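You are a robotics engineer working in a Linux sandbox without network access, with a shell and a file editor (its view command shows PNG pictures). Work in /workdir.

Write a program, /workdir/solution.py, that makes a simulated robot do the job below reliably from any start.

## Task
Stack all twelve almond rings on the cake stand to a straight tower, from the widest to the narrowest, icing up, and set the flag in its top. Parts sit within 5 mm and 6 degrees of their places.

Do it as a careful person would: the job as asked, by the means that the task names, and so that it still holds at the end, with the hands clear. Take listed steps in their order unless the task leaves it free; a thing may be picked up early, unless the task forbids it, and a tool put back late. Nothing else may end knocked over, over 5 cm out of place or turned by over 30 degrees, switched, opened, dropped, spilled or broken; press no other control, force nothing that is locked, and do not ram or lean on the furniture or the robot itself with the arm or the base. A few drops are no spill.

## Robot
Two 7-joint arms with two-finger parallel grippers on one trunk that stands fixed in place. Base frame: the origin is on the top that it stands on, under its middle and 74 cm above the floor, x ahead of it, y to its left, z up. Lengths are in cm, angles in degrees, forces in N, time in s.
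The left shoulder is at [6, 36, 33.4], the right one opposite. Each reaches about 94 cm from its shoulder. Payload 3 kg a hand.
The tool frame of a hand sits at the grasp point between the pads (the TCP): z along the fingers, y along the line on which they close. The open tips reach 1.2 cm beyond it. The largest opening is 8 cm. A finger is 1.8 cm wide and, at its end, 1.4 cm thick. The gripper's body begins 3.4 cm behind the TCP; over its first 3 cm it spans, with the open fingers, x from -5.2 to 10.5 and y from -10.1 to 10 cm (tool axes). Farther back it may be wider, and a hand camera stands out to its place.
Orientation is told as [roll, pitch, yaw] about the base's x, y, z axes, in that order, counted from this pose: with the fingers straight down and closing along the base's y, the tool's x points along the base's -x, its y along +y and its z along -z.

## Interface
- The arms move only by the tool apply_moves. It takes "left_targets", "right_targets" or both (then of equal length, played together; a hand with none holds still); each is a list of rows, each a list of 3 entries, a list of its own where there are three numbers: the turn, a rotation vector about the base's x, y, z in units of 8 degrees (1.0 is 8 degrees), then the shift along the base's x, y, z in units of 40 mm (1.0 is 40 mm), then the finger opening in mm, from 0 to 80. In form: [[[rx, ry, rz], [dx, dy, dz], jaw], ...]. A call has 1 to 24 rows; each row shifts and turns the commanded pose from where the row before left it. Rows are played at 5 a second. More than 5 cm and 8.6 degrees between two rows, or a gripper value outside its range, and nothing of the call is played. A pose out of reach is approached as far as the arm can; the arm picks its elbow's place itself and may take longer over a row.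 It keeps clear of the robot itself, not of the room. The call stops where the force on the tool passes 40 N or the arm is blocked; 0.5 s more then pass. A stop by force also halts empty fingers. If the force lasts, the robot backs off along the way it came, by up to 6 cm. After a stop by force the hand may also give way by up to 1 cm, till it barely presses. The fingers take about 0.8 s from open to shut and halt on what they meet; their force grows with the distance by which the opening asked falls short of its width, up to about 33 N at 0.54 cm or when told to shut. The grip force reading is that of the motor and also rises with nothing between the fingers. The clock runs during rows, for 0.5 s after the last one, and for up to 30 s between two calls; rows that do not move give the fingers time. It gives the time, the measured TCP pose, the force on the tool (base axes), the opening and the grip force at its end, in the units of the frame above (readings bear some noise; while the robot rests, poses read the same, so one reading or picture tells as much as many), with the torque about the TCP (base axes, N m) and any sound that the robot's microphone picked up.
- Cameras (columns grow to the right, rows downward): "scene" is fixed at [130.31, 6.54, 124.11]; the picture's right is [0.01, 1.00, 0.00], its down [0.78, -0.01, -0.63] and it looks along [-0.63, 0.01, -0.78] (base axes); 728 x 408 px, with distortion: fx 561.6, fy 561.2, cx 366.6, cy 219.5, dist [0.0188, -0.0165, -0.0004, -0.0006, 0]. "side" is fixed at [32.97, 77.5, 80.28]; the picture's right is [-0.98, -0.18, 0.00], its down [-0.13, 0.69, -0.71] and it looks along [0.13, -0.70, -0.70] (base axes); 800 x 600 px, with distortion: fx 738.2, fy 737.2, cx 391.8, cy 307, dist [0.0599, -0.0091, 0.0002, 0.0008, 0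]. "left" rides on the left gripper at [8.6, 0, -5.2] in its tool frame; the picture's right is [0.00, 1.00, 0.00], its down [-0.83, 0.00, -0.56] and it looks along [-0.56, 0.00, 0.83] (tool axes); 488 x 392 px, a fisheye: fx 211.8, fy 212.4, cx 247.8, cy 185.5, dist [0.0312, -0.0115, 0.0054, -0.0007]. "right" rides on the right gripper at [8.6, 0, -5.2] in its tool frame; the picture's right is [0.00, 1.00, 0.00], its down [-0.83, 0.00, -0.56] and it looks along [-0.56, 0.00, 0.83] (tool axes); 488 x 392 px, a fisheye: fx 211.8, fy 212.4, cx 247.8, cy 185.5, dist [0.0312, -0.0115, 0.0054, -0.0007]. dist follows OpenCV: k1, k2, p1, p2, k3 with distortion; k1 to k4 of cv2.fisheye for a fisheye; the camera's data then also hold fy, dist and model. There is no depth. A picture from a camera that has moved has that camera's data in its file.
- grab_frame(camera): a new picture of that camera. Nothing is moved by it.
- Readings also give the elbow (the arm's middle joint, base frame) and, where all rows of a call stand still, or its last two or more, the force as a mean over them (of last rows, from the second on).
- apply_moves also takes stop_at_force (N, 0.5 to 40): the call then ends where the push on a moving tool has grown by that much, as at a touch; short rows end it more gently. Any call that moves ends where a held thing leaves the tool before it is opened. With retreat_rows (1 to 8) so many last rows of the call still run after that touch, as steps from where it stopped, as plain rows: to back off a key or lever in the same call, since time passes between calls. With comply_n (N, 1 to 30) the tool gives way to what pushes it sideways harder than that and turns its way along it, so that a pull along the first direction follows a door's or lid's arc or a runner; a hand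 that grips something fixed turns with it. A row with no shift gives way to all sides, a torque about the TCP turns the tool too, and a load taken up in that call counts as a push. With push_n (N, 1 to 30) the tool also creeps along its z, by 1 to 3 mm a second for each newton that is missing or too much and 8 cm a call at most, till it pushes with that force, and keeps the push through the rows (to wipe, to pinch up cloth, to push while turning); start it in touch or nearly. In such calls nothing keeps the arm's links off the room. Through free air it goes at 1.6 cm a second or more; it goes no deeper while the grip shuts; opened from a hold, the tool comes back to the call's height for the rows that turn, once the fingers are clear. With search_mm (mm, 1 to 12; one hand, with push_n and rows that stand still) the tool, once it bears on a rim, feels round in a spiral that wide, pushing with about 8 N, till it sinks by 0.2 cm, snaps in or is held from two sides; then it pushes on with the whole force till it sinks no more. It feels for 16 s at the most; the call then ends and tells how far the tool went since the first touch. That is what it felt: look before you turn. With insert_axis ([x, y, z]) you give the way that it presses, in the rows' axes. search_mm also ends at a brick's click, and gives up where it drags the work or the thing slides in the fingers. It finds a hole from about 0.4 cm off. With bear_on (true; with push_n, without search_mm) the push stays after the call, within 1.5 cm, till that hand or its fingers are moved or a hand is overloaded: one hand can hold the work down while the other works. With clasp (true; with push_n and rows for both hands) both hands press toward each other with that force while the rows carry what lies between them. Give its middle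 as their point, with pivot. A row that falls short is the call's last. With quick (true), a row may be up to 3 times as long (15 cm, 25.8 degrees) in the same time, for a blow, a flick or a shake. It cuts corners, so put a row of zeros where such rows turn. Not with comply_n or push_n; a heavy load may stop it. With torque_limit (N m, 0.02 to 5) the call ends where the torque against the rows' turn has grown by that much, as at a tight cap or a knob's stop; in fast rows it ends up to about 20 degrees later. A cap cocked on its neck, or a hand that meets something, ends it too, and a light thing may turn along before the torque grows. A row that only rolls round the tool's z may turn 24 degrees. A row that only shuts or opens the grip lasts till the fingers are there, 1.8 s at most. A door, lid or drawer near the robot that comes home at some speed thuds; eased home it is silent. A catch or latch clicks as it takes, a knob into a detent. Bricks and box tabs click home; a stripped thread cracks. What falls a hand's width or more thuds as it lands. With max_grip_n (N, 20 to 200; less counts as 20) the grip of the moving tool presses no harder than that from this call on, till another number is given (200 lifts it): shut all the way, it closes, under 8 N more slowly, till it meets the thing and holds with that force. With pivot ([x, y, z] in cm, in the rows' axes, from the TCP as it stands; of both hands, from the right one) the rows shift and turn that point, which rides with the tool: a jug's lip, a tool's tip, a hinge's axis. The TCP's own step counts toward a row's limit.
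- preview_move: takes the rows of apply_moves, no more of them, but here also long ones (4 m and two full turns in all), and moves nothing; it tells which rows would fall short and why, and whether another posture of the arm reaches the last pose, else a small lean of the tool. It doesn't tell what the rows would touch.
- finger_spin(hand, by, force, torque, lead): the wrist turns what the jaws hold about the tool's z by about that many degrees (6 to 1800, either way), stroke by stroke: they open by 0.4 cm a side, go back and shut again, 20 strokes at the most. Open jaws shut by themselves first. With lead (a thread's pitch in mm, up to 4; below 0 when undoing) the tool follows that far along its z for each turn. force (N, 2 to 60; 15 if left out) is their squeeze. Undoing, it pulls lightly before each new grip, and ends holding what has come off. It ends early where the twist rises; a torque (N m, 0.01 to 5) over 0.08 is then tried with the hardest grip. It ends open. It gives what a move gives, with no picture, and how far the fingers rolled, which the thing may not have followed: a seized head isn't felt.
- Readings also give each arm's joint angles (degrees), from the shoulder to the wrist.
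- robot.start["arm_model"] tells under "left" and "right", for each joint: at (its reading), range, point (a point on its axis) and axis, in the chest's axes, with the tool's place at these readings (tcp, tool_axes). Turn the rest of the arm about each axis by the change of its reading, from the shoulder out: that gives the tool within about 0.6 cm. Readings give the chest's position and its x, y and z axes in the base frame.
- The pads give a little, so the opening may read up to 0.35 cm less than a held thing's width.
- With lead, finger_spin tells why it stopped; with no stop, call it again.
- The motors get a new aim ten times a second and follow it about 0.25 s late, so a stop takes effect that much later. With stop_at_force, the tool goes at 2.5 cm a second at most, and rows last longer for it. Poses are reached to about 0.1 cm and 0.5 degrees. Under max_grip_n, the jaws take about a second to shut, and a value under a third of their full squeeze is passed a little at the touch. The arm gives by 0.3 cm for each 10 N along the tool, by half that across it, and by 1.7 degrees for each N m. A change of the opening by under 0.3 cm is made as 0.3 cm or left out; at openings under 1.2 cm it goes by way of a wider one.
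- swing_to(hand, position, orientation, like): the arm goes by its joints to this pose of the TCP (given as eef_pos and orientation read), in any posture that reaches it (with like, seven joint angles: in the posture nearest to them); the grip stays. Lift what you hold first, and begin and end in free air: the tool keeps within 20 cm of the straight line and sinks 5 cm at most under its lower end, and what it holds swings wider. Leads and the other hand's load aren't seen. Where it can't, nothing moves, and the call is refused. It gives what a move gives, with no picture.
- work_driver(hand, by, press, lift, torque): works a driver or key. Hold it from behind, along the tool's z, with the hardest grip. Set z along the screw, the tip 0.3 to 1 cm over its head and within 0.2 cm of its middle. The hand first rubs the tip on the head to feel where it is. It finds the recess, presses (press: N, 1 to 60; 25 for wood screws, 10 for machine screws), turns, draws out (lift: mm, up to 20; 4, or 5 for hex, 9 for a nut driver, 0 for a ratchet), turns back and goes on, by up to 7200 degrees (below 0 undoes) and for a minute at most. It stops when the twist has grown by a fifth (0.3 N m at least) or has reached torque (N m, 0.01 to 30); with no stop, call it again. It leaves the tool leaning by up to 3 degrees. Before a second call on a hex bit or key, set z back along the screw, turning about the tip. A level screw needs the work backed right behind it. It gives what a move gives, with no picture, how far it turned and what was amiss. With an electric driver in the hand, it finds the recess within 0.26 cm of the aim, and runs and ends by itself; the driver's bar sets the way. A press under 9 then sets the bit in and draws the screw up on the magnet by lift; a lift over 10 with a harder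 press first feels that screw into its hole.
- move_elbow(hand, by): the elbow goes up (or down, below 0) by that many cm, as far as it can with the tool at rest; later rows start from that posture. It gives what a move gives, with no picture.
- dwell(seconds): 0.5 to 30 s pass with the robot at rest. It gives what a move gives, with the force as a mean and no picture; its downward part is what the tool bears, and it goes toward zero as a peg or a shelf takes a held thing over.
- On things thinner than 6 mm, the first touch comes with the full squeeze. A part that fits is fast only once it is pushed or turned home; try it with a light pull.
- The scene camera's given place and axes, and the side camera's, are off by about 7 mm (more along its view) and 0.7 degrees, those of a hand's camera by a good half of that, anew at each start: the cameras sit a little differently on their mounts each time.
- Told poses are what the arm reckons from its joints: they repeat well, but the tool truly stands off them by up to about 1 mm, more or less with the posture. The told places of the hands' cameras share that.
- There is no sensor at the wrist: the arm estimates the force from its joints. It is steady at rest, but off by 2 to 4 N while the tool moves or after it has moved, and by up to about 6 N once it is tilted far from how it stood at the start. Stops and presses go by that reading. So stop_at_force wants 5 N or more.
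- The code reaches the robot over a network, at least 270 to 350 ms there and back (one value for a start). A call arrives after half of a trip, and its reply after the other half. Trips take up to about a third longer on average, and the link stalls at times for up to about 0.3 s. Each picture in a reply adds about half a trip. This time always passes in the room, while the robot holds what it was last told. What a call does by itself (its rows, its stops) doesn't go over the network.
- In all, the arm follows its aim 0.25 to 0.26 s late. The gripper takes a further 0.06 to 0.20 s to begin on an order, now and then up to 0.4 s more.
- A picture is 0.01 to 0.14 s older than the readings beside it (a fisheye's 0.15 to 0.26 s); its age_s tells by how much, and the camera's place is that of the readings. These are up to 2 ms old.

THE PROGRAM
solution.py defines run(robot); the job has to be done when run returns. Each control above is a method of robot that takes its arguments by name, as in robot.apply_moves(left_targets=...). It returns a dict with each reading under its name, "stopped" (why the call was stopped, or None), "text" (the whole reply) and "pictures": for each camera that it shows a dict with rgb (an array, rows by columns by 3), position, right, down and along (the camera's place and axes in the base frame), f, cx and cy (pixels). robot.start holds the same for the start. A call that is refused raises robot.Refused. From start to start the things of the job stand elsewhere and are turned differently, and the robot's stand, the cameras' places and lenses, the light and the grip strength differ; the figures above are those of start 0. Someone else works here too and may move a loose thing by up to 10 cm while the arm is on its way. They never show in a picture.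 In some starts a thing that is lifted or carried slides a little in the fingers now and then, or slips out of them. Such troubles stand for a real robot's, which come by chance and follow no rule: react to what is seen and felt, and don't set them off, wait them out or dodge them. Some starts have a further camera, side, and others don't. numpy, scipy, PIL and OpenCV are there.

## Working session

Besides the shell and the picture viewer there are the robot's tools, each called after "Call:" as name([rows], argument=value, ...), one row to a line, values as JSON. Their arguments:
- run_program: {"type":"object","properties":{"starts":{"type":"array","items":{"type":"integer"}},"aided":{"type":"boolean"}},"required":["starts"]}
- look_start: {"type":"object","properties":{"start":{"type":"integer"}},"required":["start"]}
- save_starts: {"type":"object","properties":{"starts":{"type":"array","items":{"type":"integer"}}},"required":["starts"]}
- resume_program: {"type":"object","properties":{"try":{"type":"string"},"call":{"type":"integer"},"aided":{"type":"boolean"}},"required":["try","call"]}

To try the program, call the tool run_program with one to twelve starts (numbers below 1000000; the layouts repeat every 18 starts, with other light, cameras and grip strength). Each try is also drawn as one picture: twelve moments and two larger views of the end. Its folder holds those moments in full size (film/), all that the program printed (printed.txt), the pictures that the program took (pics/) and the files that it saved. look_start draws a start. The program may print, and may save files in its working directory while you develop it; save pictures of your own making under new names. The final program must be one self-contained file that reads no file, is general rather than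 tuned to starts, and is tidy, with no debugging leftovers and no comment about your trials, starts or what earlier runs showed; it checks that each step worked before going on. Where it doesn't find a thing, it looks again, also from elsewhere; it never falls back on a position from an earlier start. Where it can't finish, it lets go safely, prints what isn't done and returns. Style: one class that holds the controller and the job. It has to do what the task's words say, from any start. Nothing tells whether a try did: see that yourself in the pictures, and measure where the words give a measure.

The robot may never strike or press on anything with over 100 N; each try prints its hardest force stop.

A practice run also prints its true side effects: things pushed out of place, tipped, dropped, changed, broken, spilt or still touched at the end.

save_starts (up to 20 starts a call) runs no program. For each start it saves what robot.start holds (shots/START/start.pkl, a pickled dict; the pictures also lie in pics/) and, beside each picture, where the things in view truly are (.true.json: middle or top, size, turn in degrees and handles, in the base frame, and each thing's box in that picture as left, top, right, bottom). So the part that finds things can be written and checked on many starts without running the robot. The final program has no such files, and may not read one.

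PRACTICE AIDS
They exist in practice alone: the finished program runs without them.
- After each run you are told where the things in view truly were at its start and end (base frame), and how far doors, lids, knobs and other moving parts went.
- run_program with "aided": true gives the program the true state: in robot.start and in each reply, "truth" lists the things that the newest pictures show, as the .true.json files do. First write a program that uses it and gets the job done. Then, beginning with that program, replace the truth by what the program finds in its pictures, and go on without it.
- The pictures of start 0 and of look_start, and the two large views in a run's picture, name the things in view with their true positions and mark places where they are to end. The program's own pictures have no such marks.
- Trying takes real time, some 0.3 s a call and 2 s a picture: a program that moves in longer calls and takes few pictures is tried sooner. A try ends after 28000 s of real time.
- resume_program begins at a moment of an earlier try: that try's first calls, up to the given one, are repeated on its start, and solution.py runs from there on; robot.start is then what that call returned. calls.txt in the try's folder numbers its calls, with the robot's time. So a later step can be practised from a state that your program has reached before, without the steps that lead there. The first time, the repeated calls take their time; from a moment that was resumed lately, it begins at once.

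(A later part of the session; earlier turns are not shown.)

View /workdir/my/show.png

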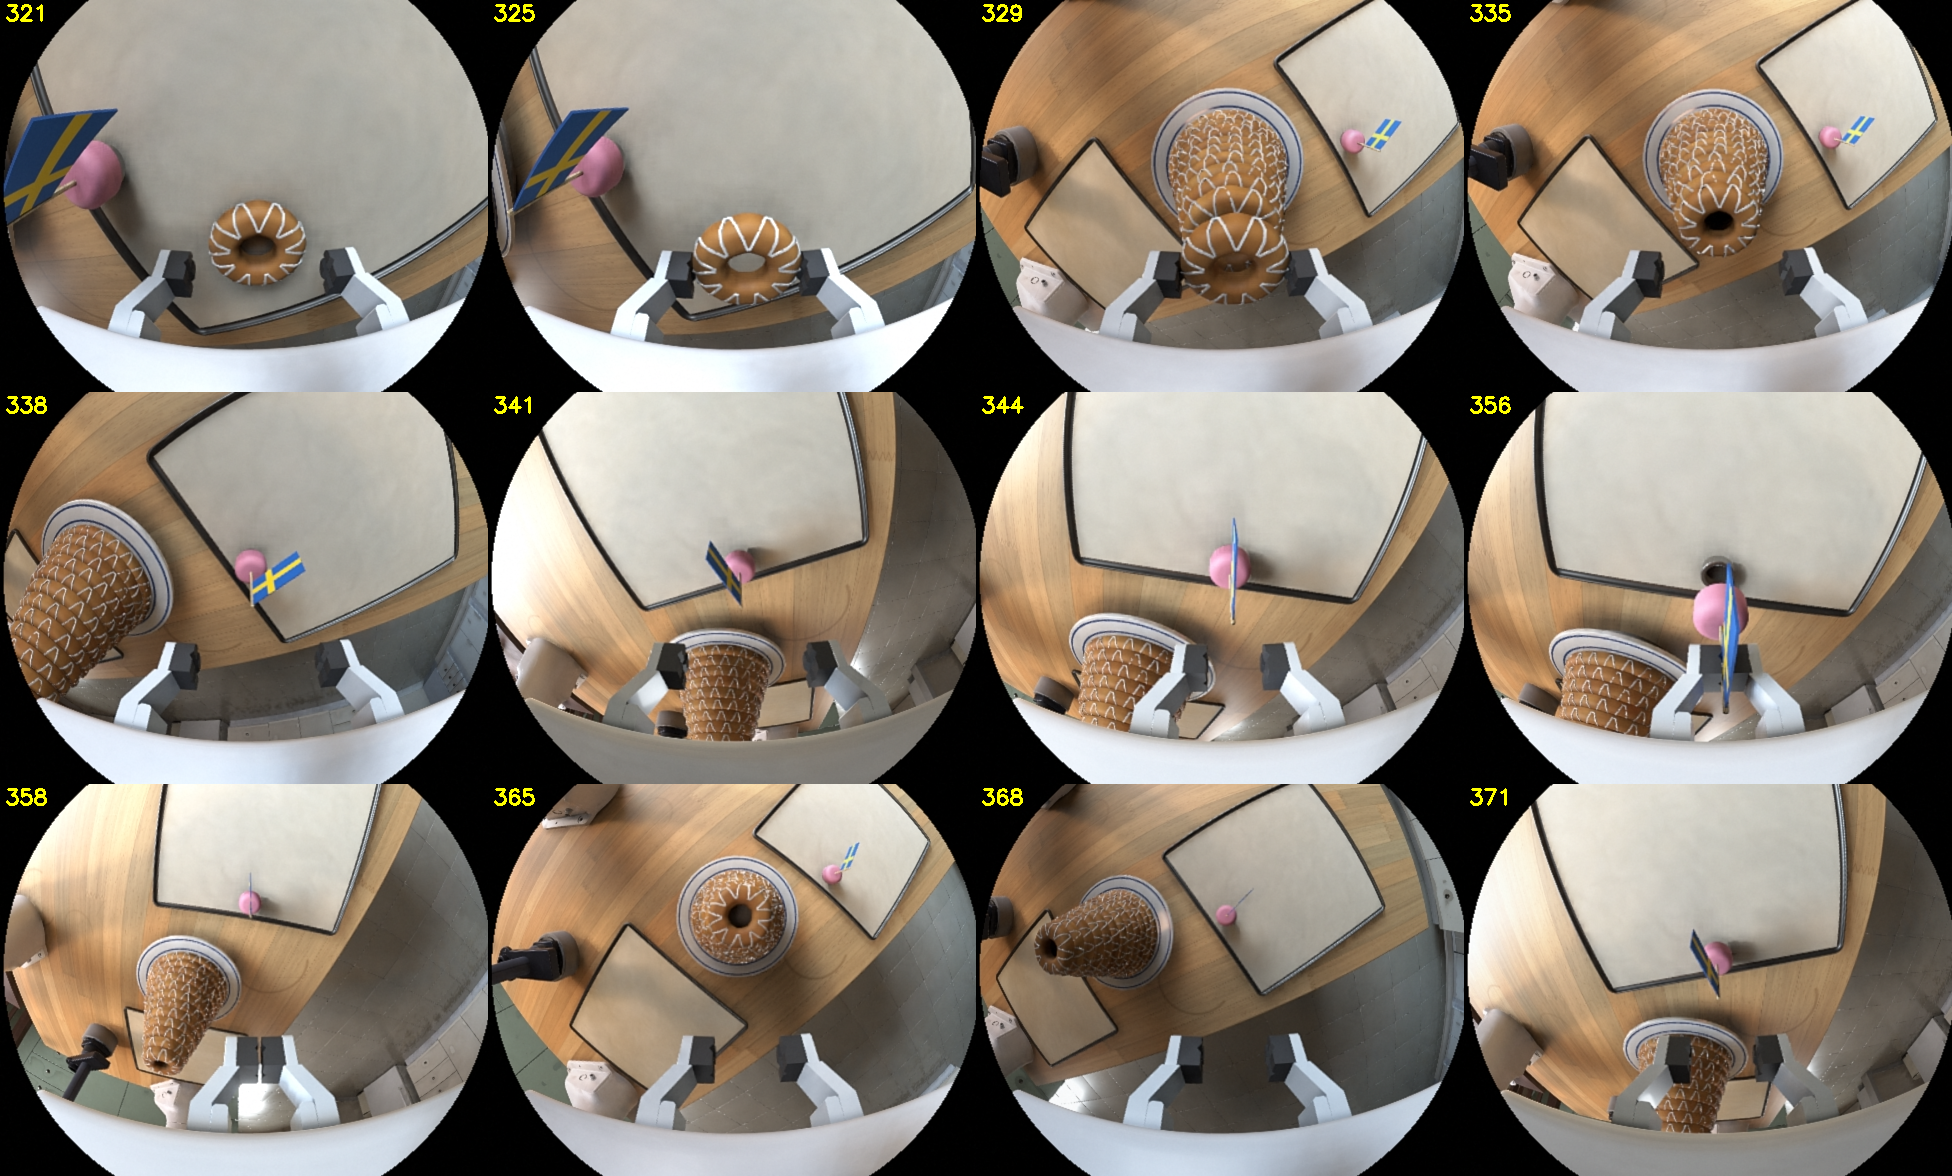

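```bash
cd /workdir/dev; cat > sheet.py <<'E'
import sys,glob,cv2,numpy as np,os
run=sys.argv[1]; fs=sorted(glob.glob(f'../runs/{run}/pics/*_left.png'))
fs=[f for f in fs if int(os.path.basename(f)[:3])>=int(sys.argv[2])]
ims=[]
for f in fs:
    im=cv2.resize(cv2.imread(f),(195,157),interpolation=cv2.INTER_AREA); cv2.putText(im,os.path.basename(f)[:3],(2,14),0,0.5,(0,255,255),1); ims.append(im)
ims+= [ims[0]*0]*((-len(ims))%10)
cv2.imwrite(sys.argv[3],np.vstack([np.hstack(ims[i:i+10]) for i in range(0,len(ims),10)]))
E
python3 sheet.py 090_start2000 50 ../my/s2000.png; python3 sheet.py 090_start2005 50 ../my/s2005.png; python3 sheet.py 090_start2007 50 ../my/s2007.png
```

```text
(no output)
```

View /workdir/my/s2000.png

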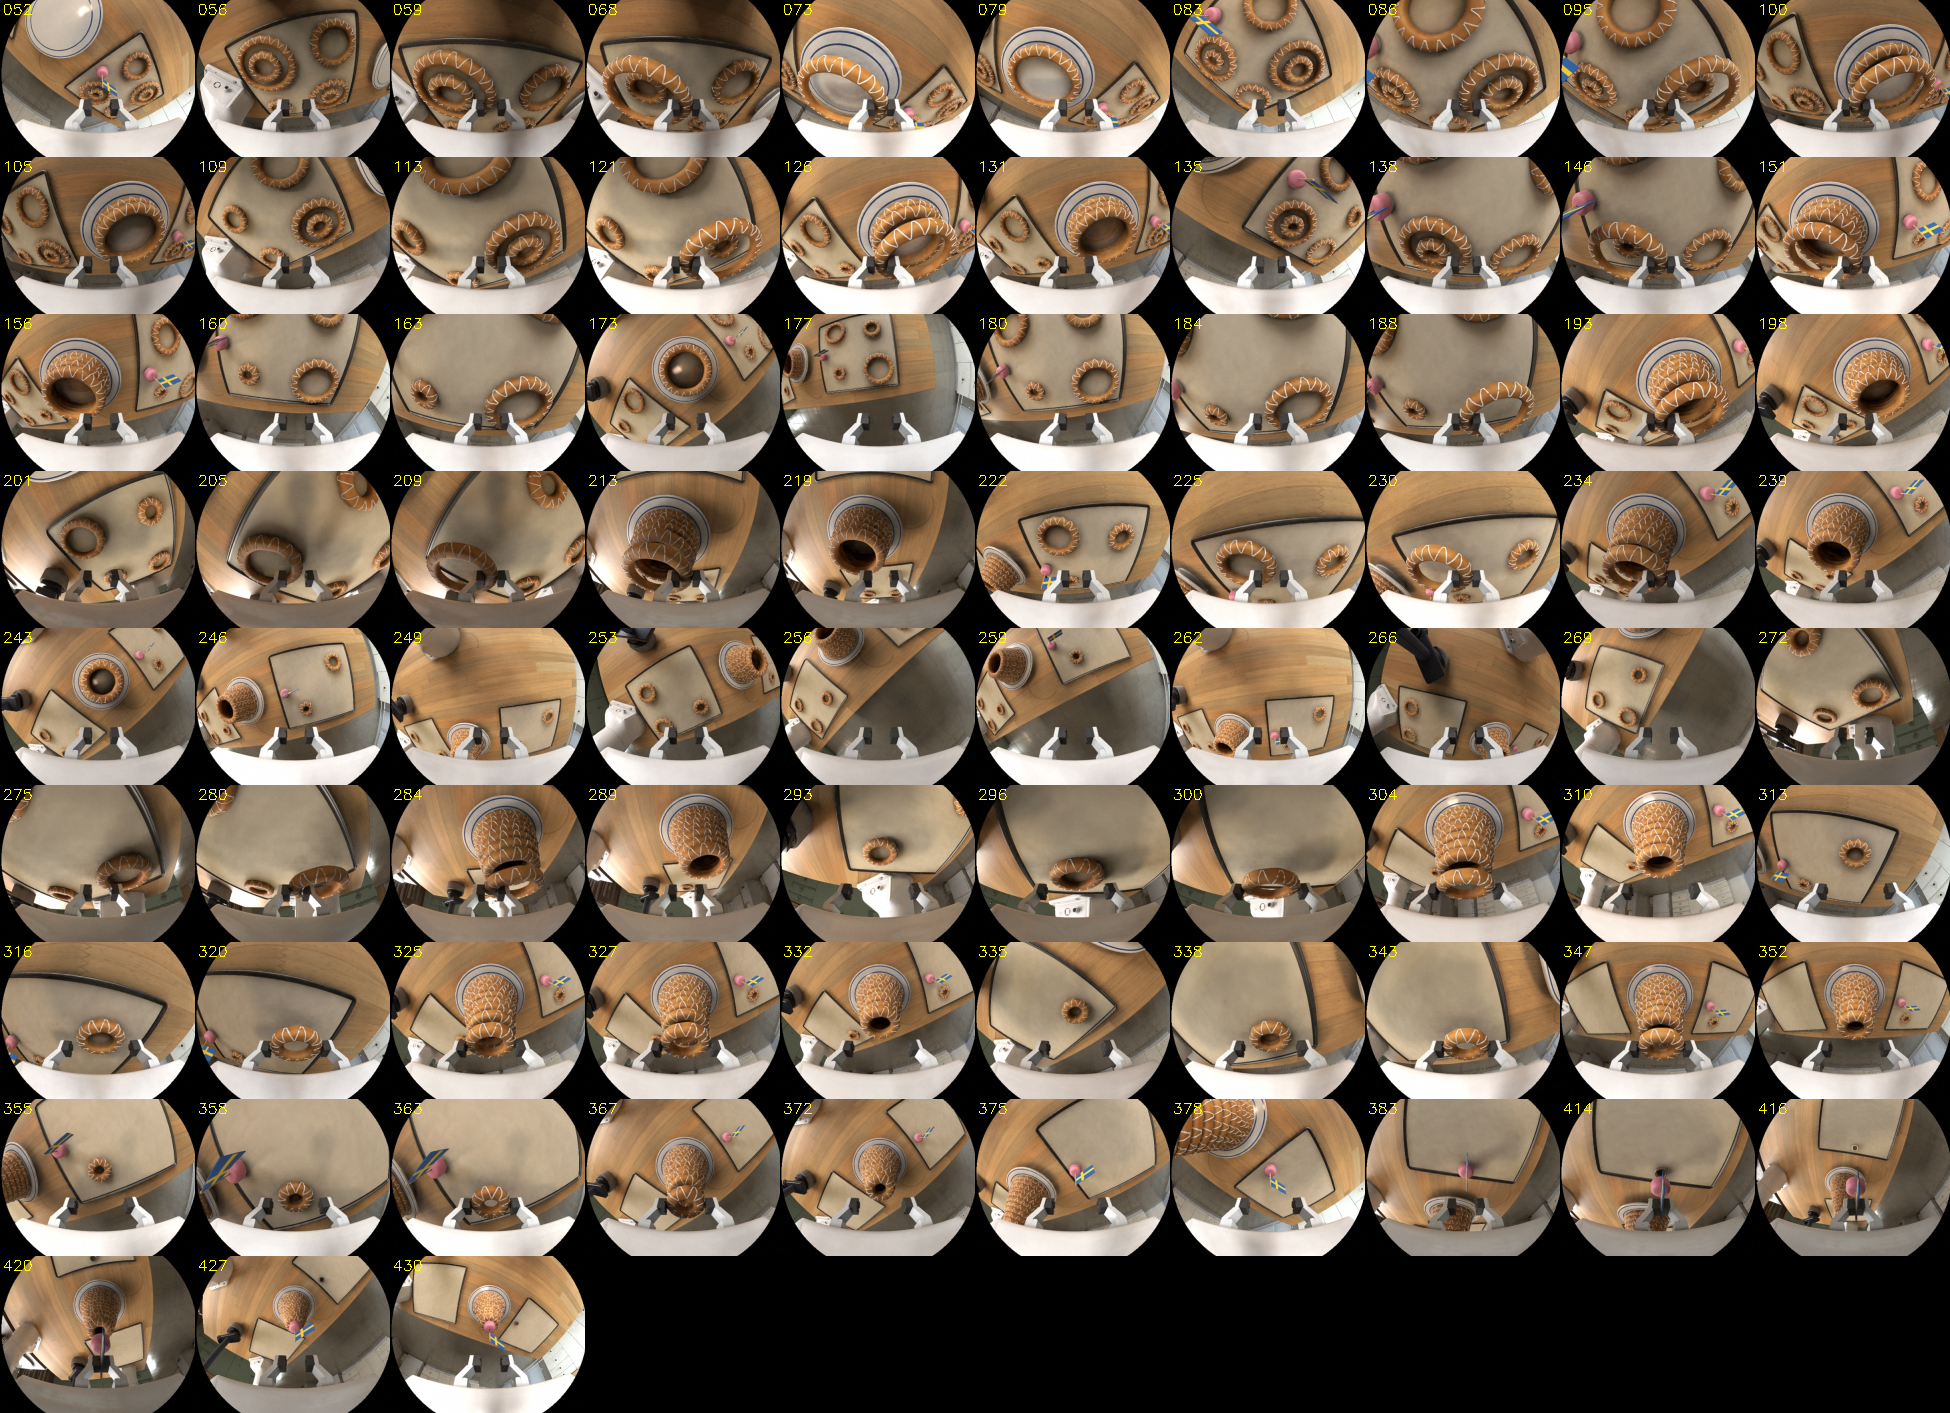

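View /workdir/my/s2005.png

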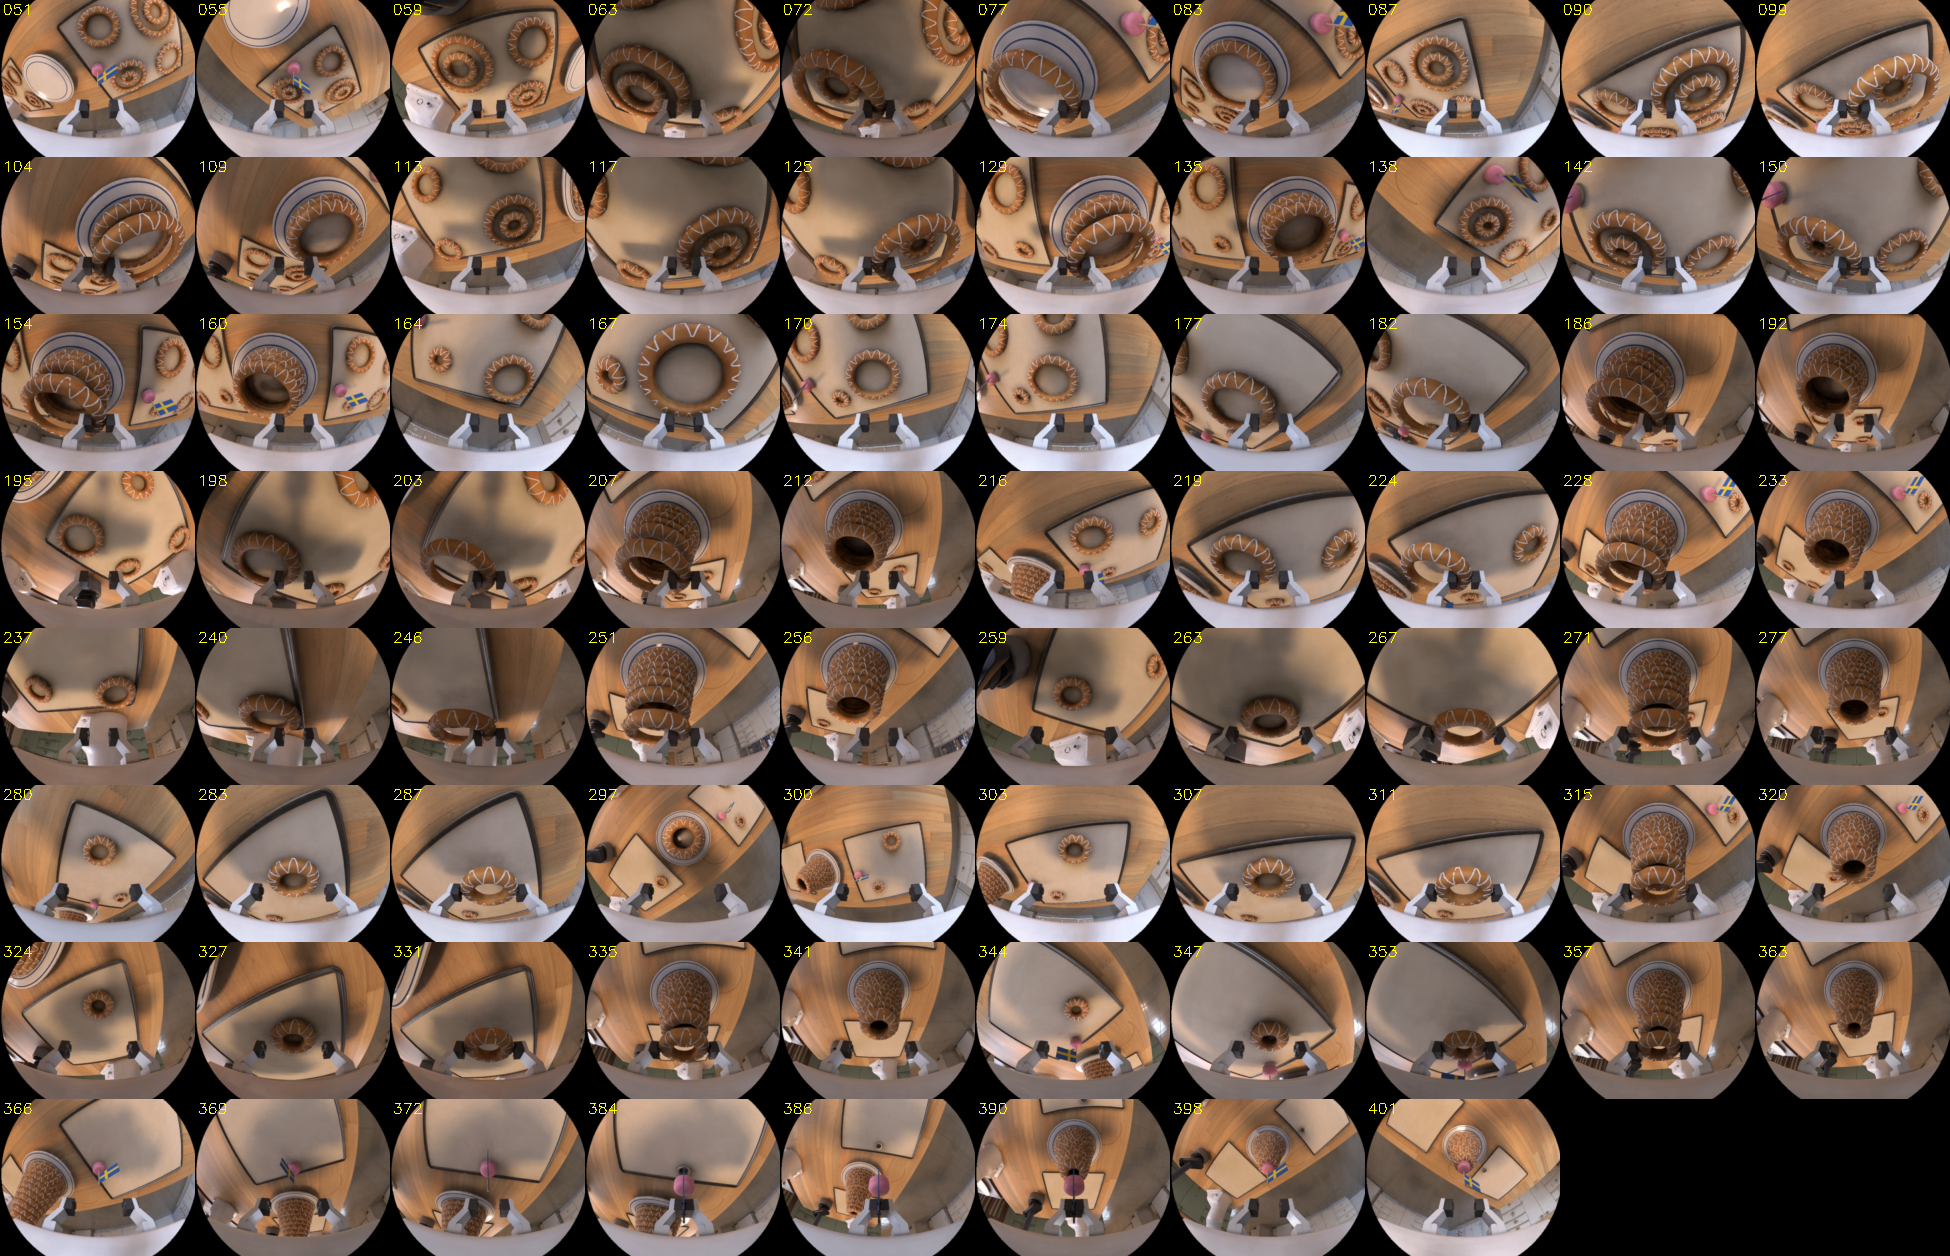

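View /workdir/my/s2007.png

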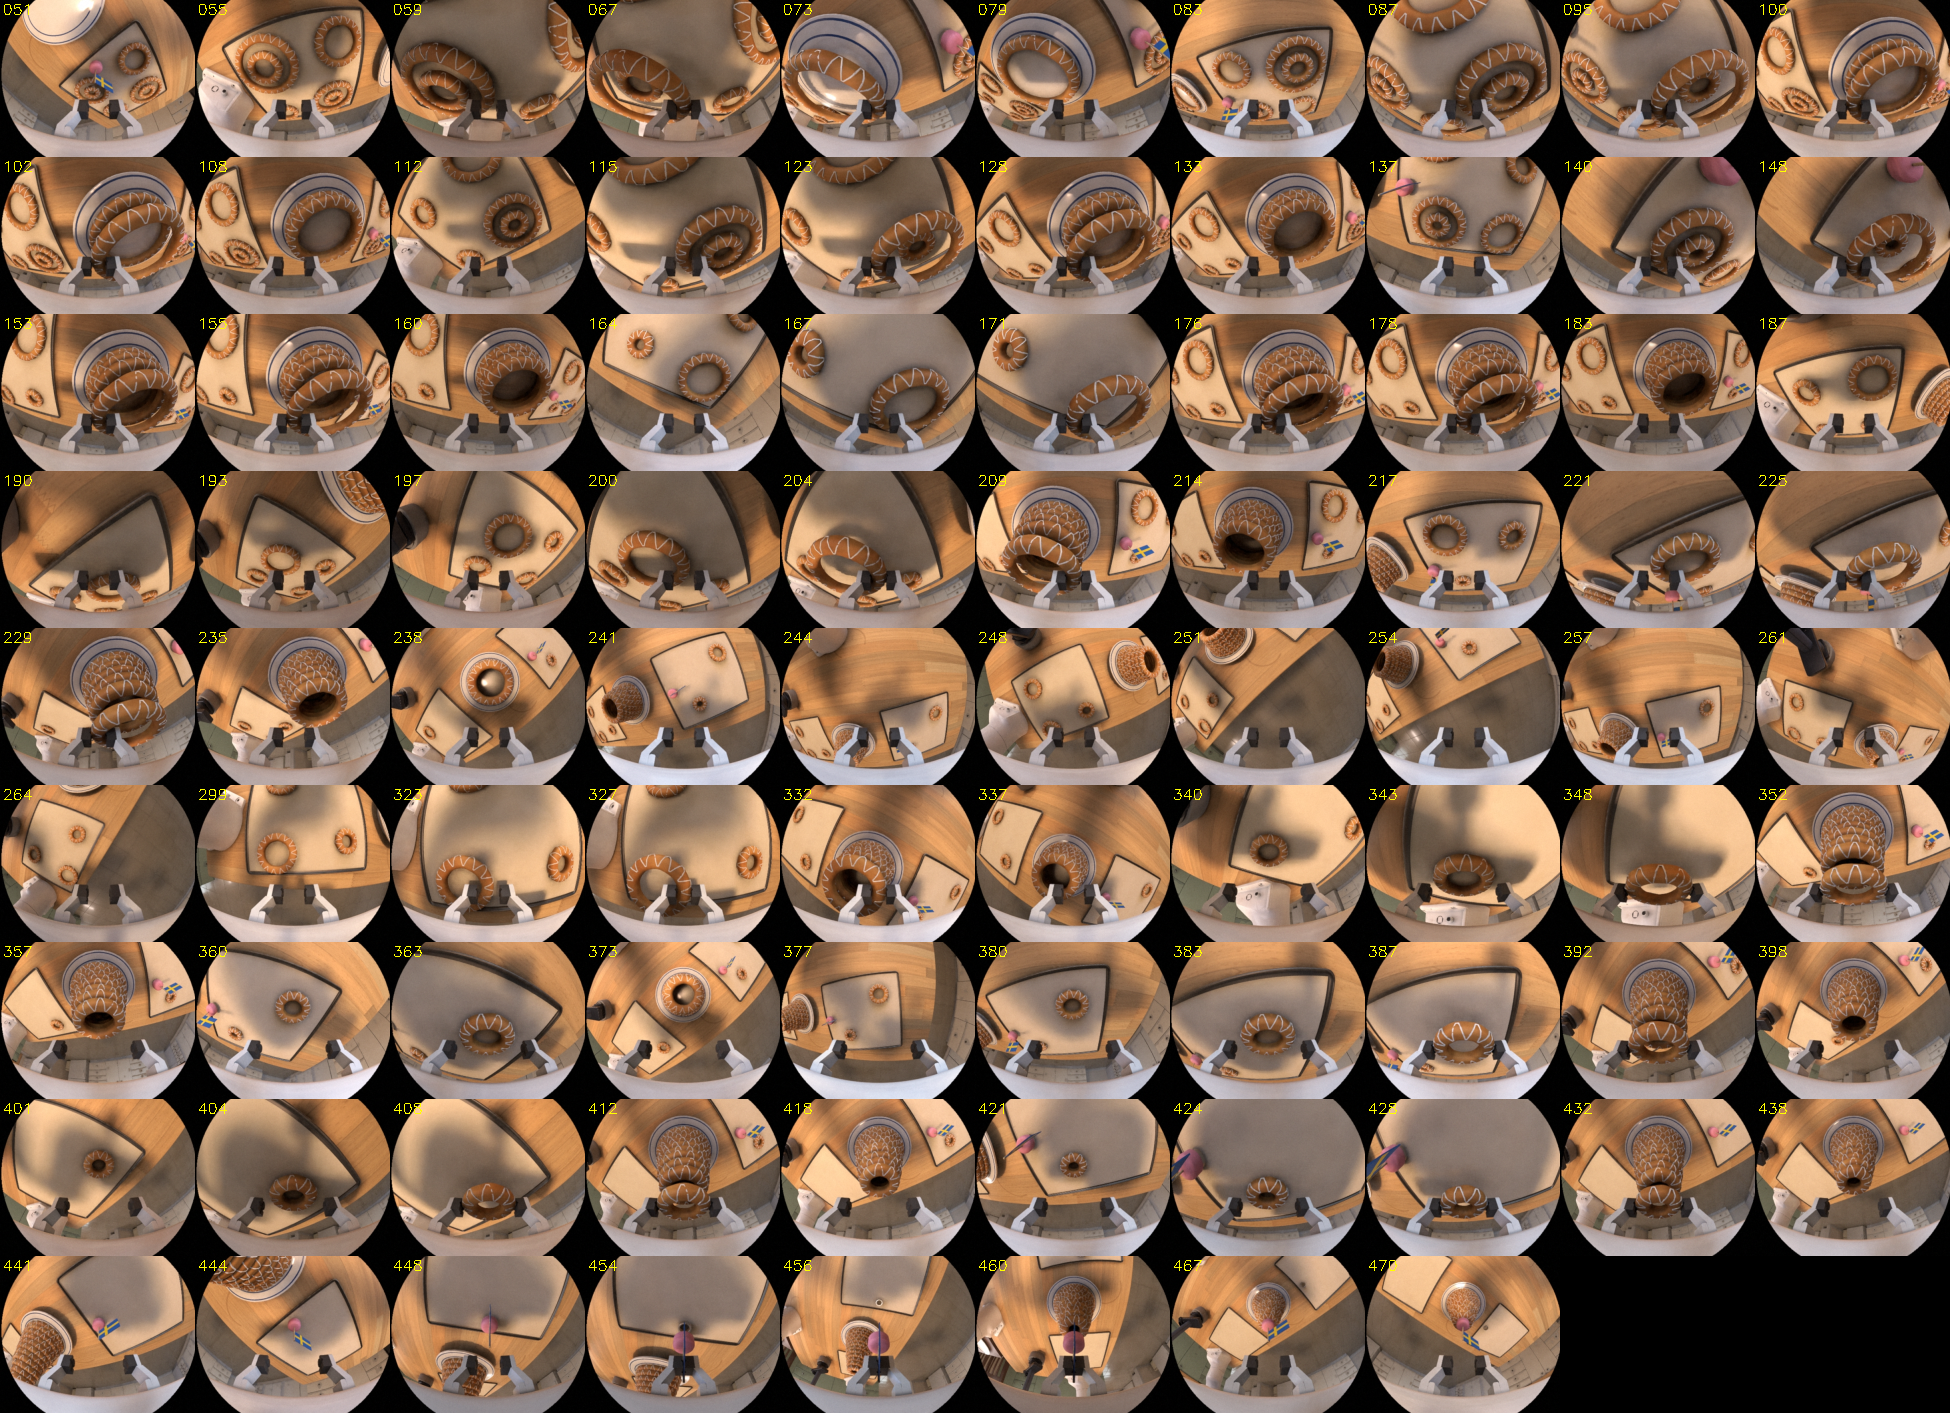

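```bash
cd /workdir; md5sum solution.py runs/090_start20*/solution.py | awk '{print $1}' | sort | uniq -c; python3 -m py_compile solution.py && echo compiles; grep -n -E "^(class|def|import|from) " solution.py | cut -c1-100; grep -n -i -E "open\(|pickle|imwrite|imread|truth|np\.load|debug|TODO" solution.py; for d in runs/090_start20*; do tail -1 $d/printed.txt; done | sort | uniq -c
```

```text
     13 64f3ce45ea59b4009c179aace4f1bbb2
compiles
11:from contextlib import suppress
12:from functools import lru_cache
13:from itertools import cycle, product
14:from types import SimpleNamespace
16:import cv2
17:import numpy as np
18:from scipy.ndimage import maximum_filter1d
19:from scipy.spatial import ConvexHull
20:from scipy.spatial.distance import cdist
21:from scipy.spatial.transform import Rotation
101:def turn(vector):
106:def turn_between(start, end):
111:def frame(position=(0, 0, 0), rotation=np.eye(3)):
117:def shifted(pose, shift):
121:def backed(pose, distance):
126:def tipped(pose, angles):
132:def placed(pose, points):
136:def heading(angle):
142:def bearing(vector):
146:def wrapped(angle):
150:def unit(vectors):
154:def tilt_of(pose):
158:def upside_down(pose):
162:def levelled(pose):
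167:def level_distance(a, b):
171:def alike(a, b, distance, angle):
176:def grid(*values):
182:def blurred(image, sigma):
186:def make_view(picture, tool, opening):
216:def mounted(view, mount):
223:def project(view, points):
231:def ray(view, pixel):
239:def lookup(image, pixels):
244:def in_picture(view, pixels, border=4):
249:def in_sight(view, points, screens=()):
275:def plane_map(view, image, plane, half_span):
285:def teeth_of(diameter):
290:def icing_pattern(diameter):
311:def circle_pattern(image, radii, height):
320:def stand_pattern():
324:def plain_pattern(diameter):
328:def shows_icing(view, pose):
332:def facing(view, pattern, pose, screens):
338:def trace(view, pattern, pose, reach, screens=()):
356:def misfit(view, points, pixels, across):
363:def motion_slopes(slopes, levers, rotation):
368:def robust_step(errors, slopes, drift, spread, scale):
378:def fit_pose(view, pattern, guess, spread, screens=()):
394:def match(view, pattern, pose, screens=(), least_shown=0.2):
405:def closeness(view, pattern, pose, screens=()):
414:def peaks(response, steps, count, border):
423:def polar_cells(radius):
428:def correlate(image, kernel):
433:def ring_guesses(icing_map, steps, plane, diameter, count):
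445:def circle_guesses(view, pattern, pose, span, count):
456:def fit_ring(view, diameter, guess, screens=(), least_shown=0.2):
464:def refit_ring(view, diameter, guess, screens=(), least_shown=0.2):
475:def best_ring_fit(view, diameter, guesses, screens=(), least_shown=0.2):
482:def follow_ring(view, diameter, expected, others, screens=()):
490:def find_ring(view, diameter, around, span, screens=(), least_shown=0.2):
503:def resting_poses(diameter, near, floor):
509:def fit_stand(view, guess, screens=(), height_spread=0.005):
514:def find_stand(view, middle, span, screens=()):
521:def fit_mount(stand, sightings):
545:def marzipan_surface():
552:def pink_blobs(view):
578:def nearest_blob(view, point, reach):
584:def fit_marzipan(outlines, guess, spread):
601:def cloth_points(count):
610:def cloth_scores(views, position, rotations, count):
621:def fit_cloth(views, position, rotations):
631:def fit_flag(outlines, middle):
642:def opposite(side):
646:def hand_rotation(yaw, lean=0.0, roll=0.0):
651:def hand_angles(rotation):
658:def finger_points(opening):
665:def body_points():
672:def ring_points(diameter):
676:def flag_points():
682:def ring_obstacle(diameter, pose):
688:def gaps(poses, points, obstacles):
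695:def clearance(poses, points, obstacles):
699:def lift_needed(poses, points, side_room, head_room, obstacles):
705:def room_under(name):
710:def tightness(room, least, ample):
715:def held_width(diameter):
720:def ring_grips(diameter):
731:def ring_openings(diameter):
739:def flag_grips():
747:def rim_risk(view, poses, opening, diameter, ring):
764:def label(name):
768:def sits_right(pose, place, tolerances):
773:class Setback(Exception):
777:class CakeBuilder:
1595:def run(robot):
     12 The tower stands and the flag is set.
```

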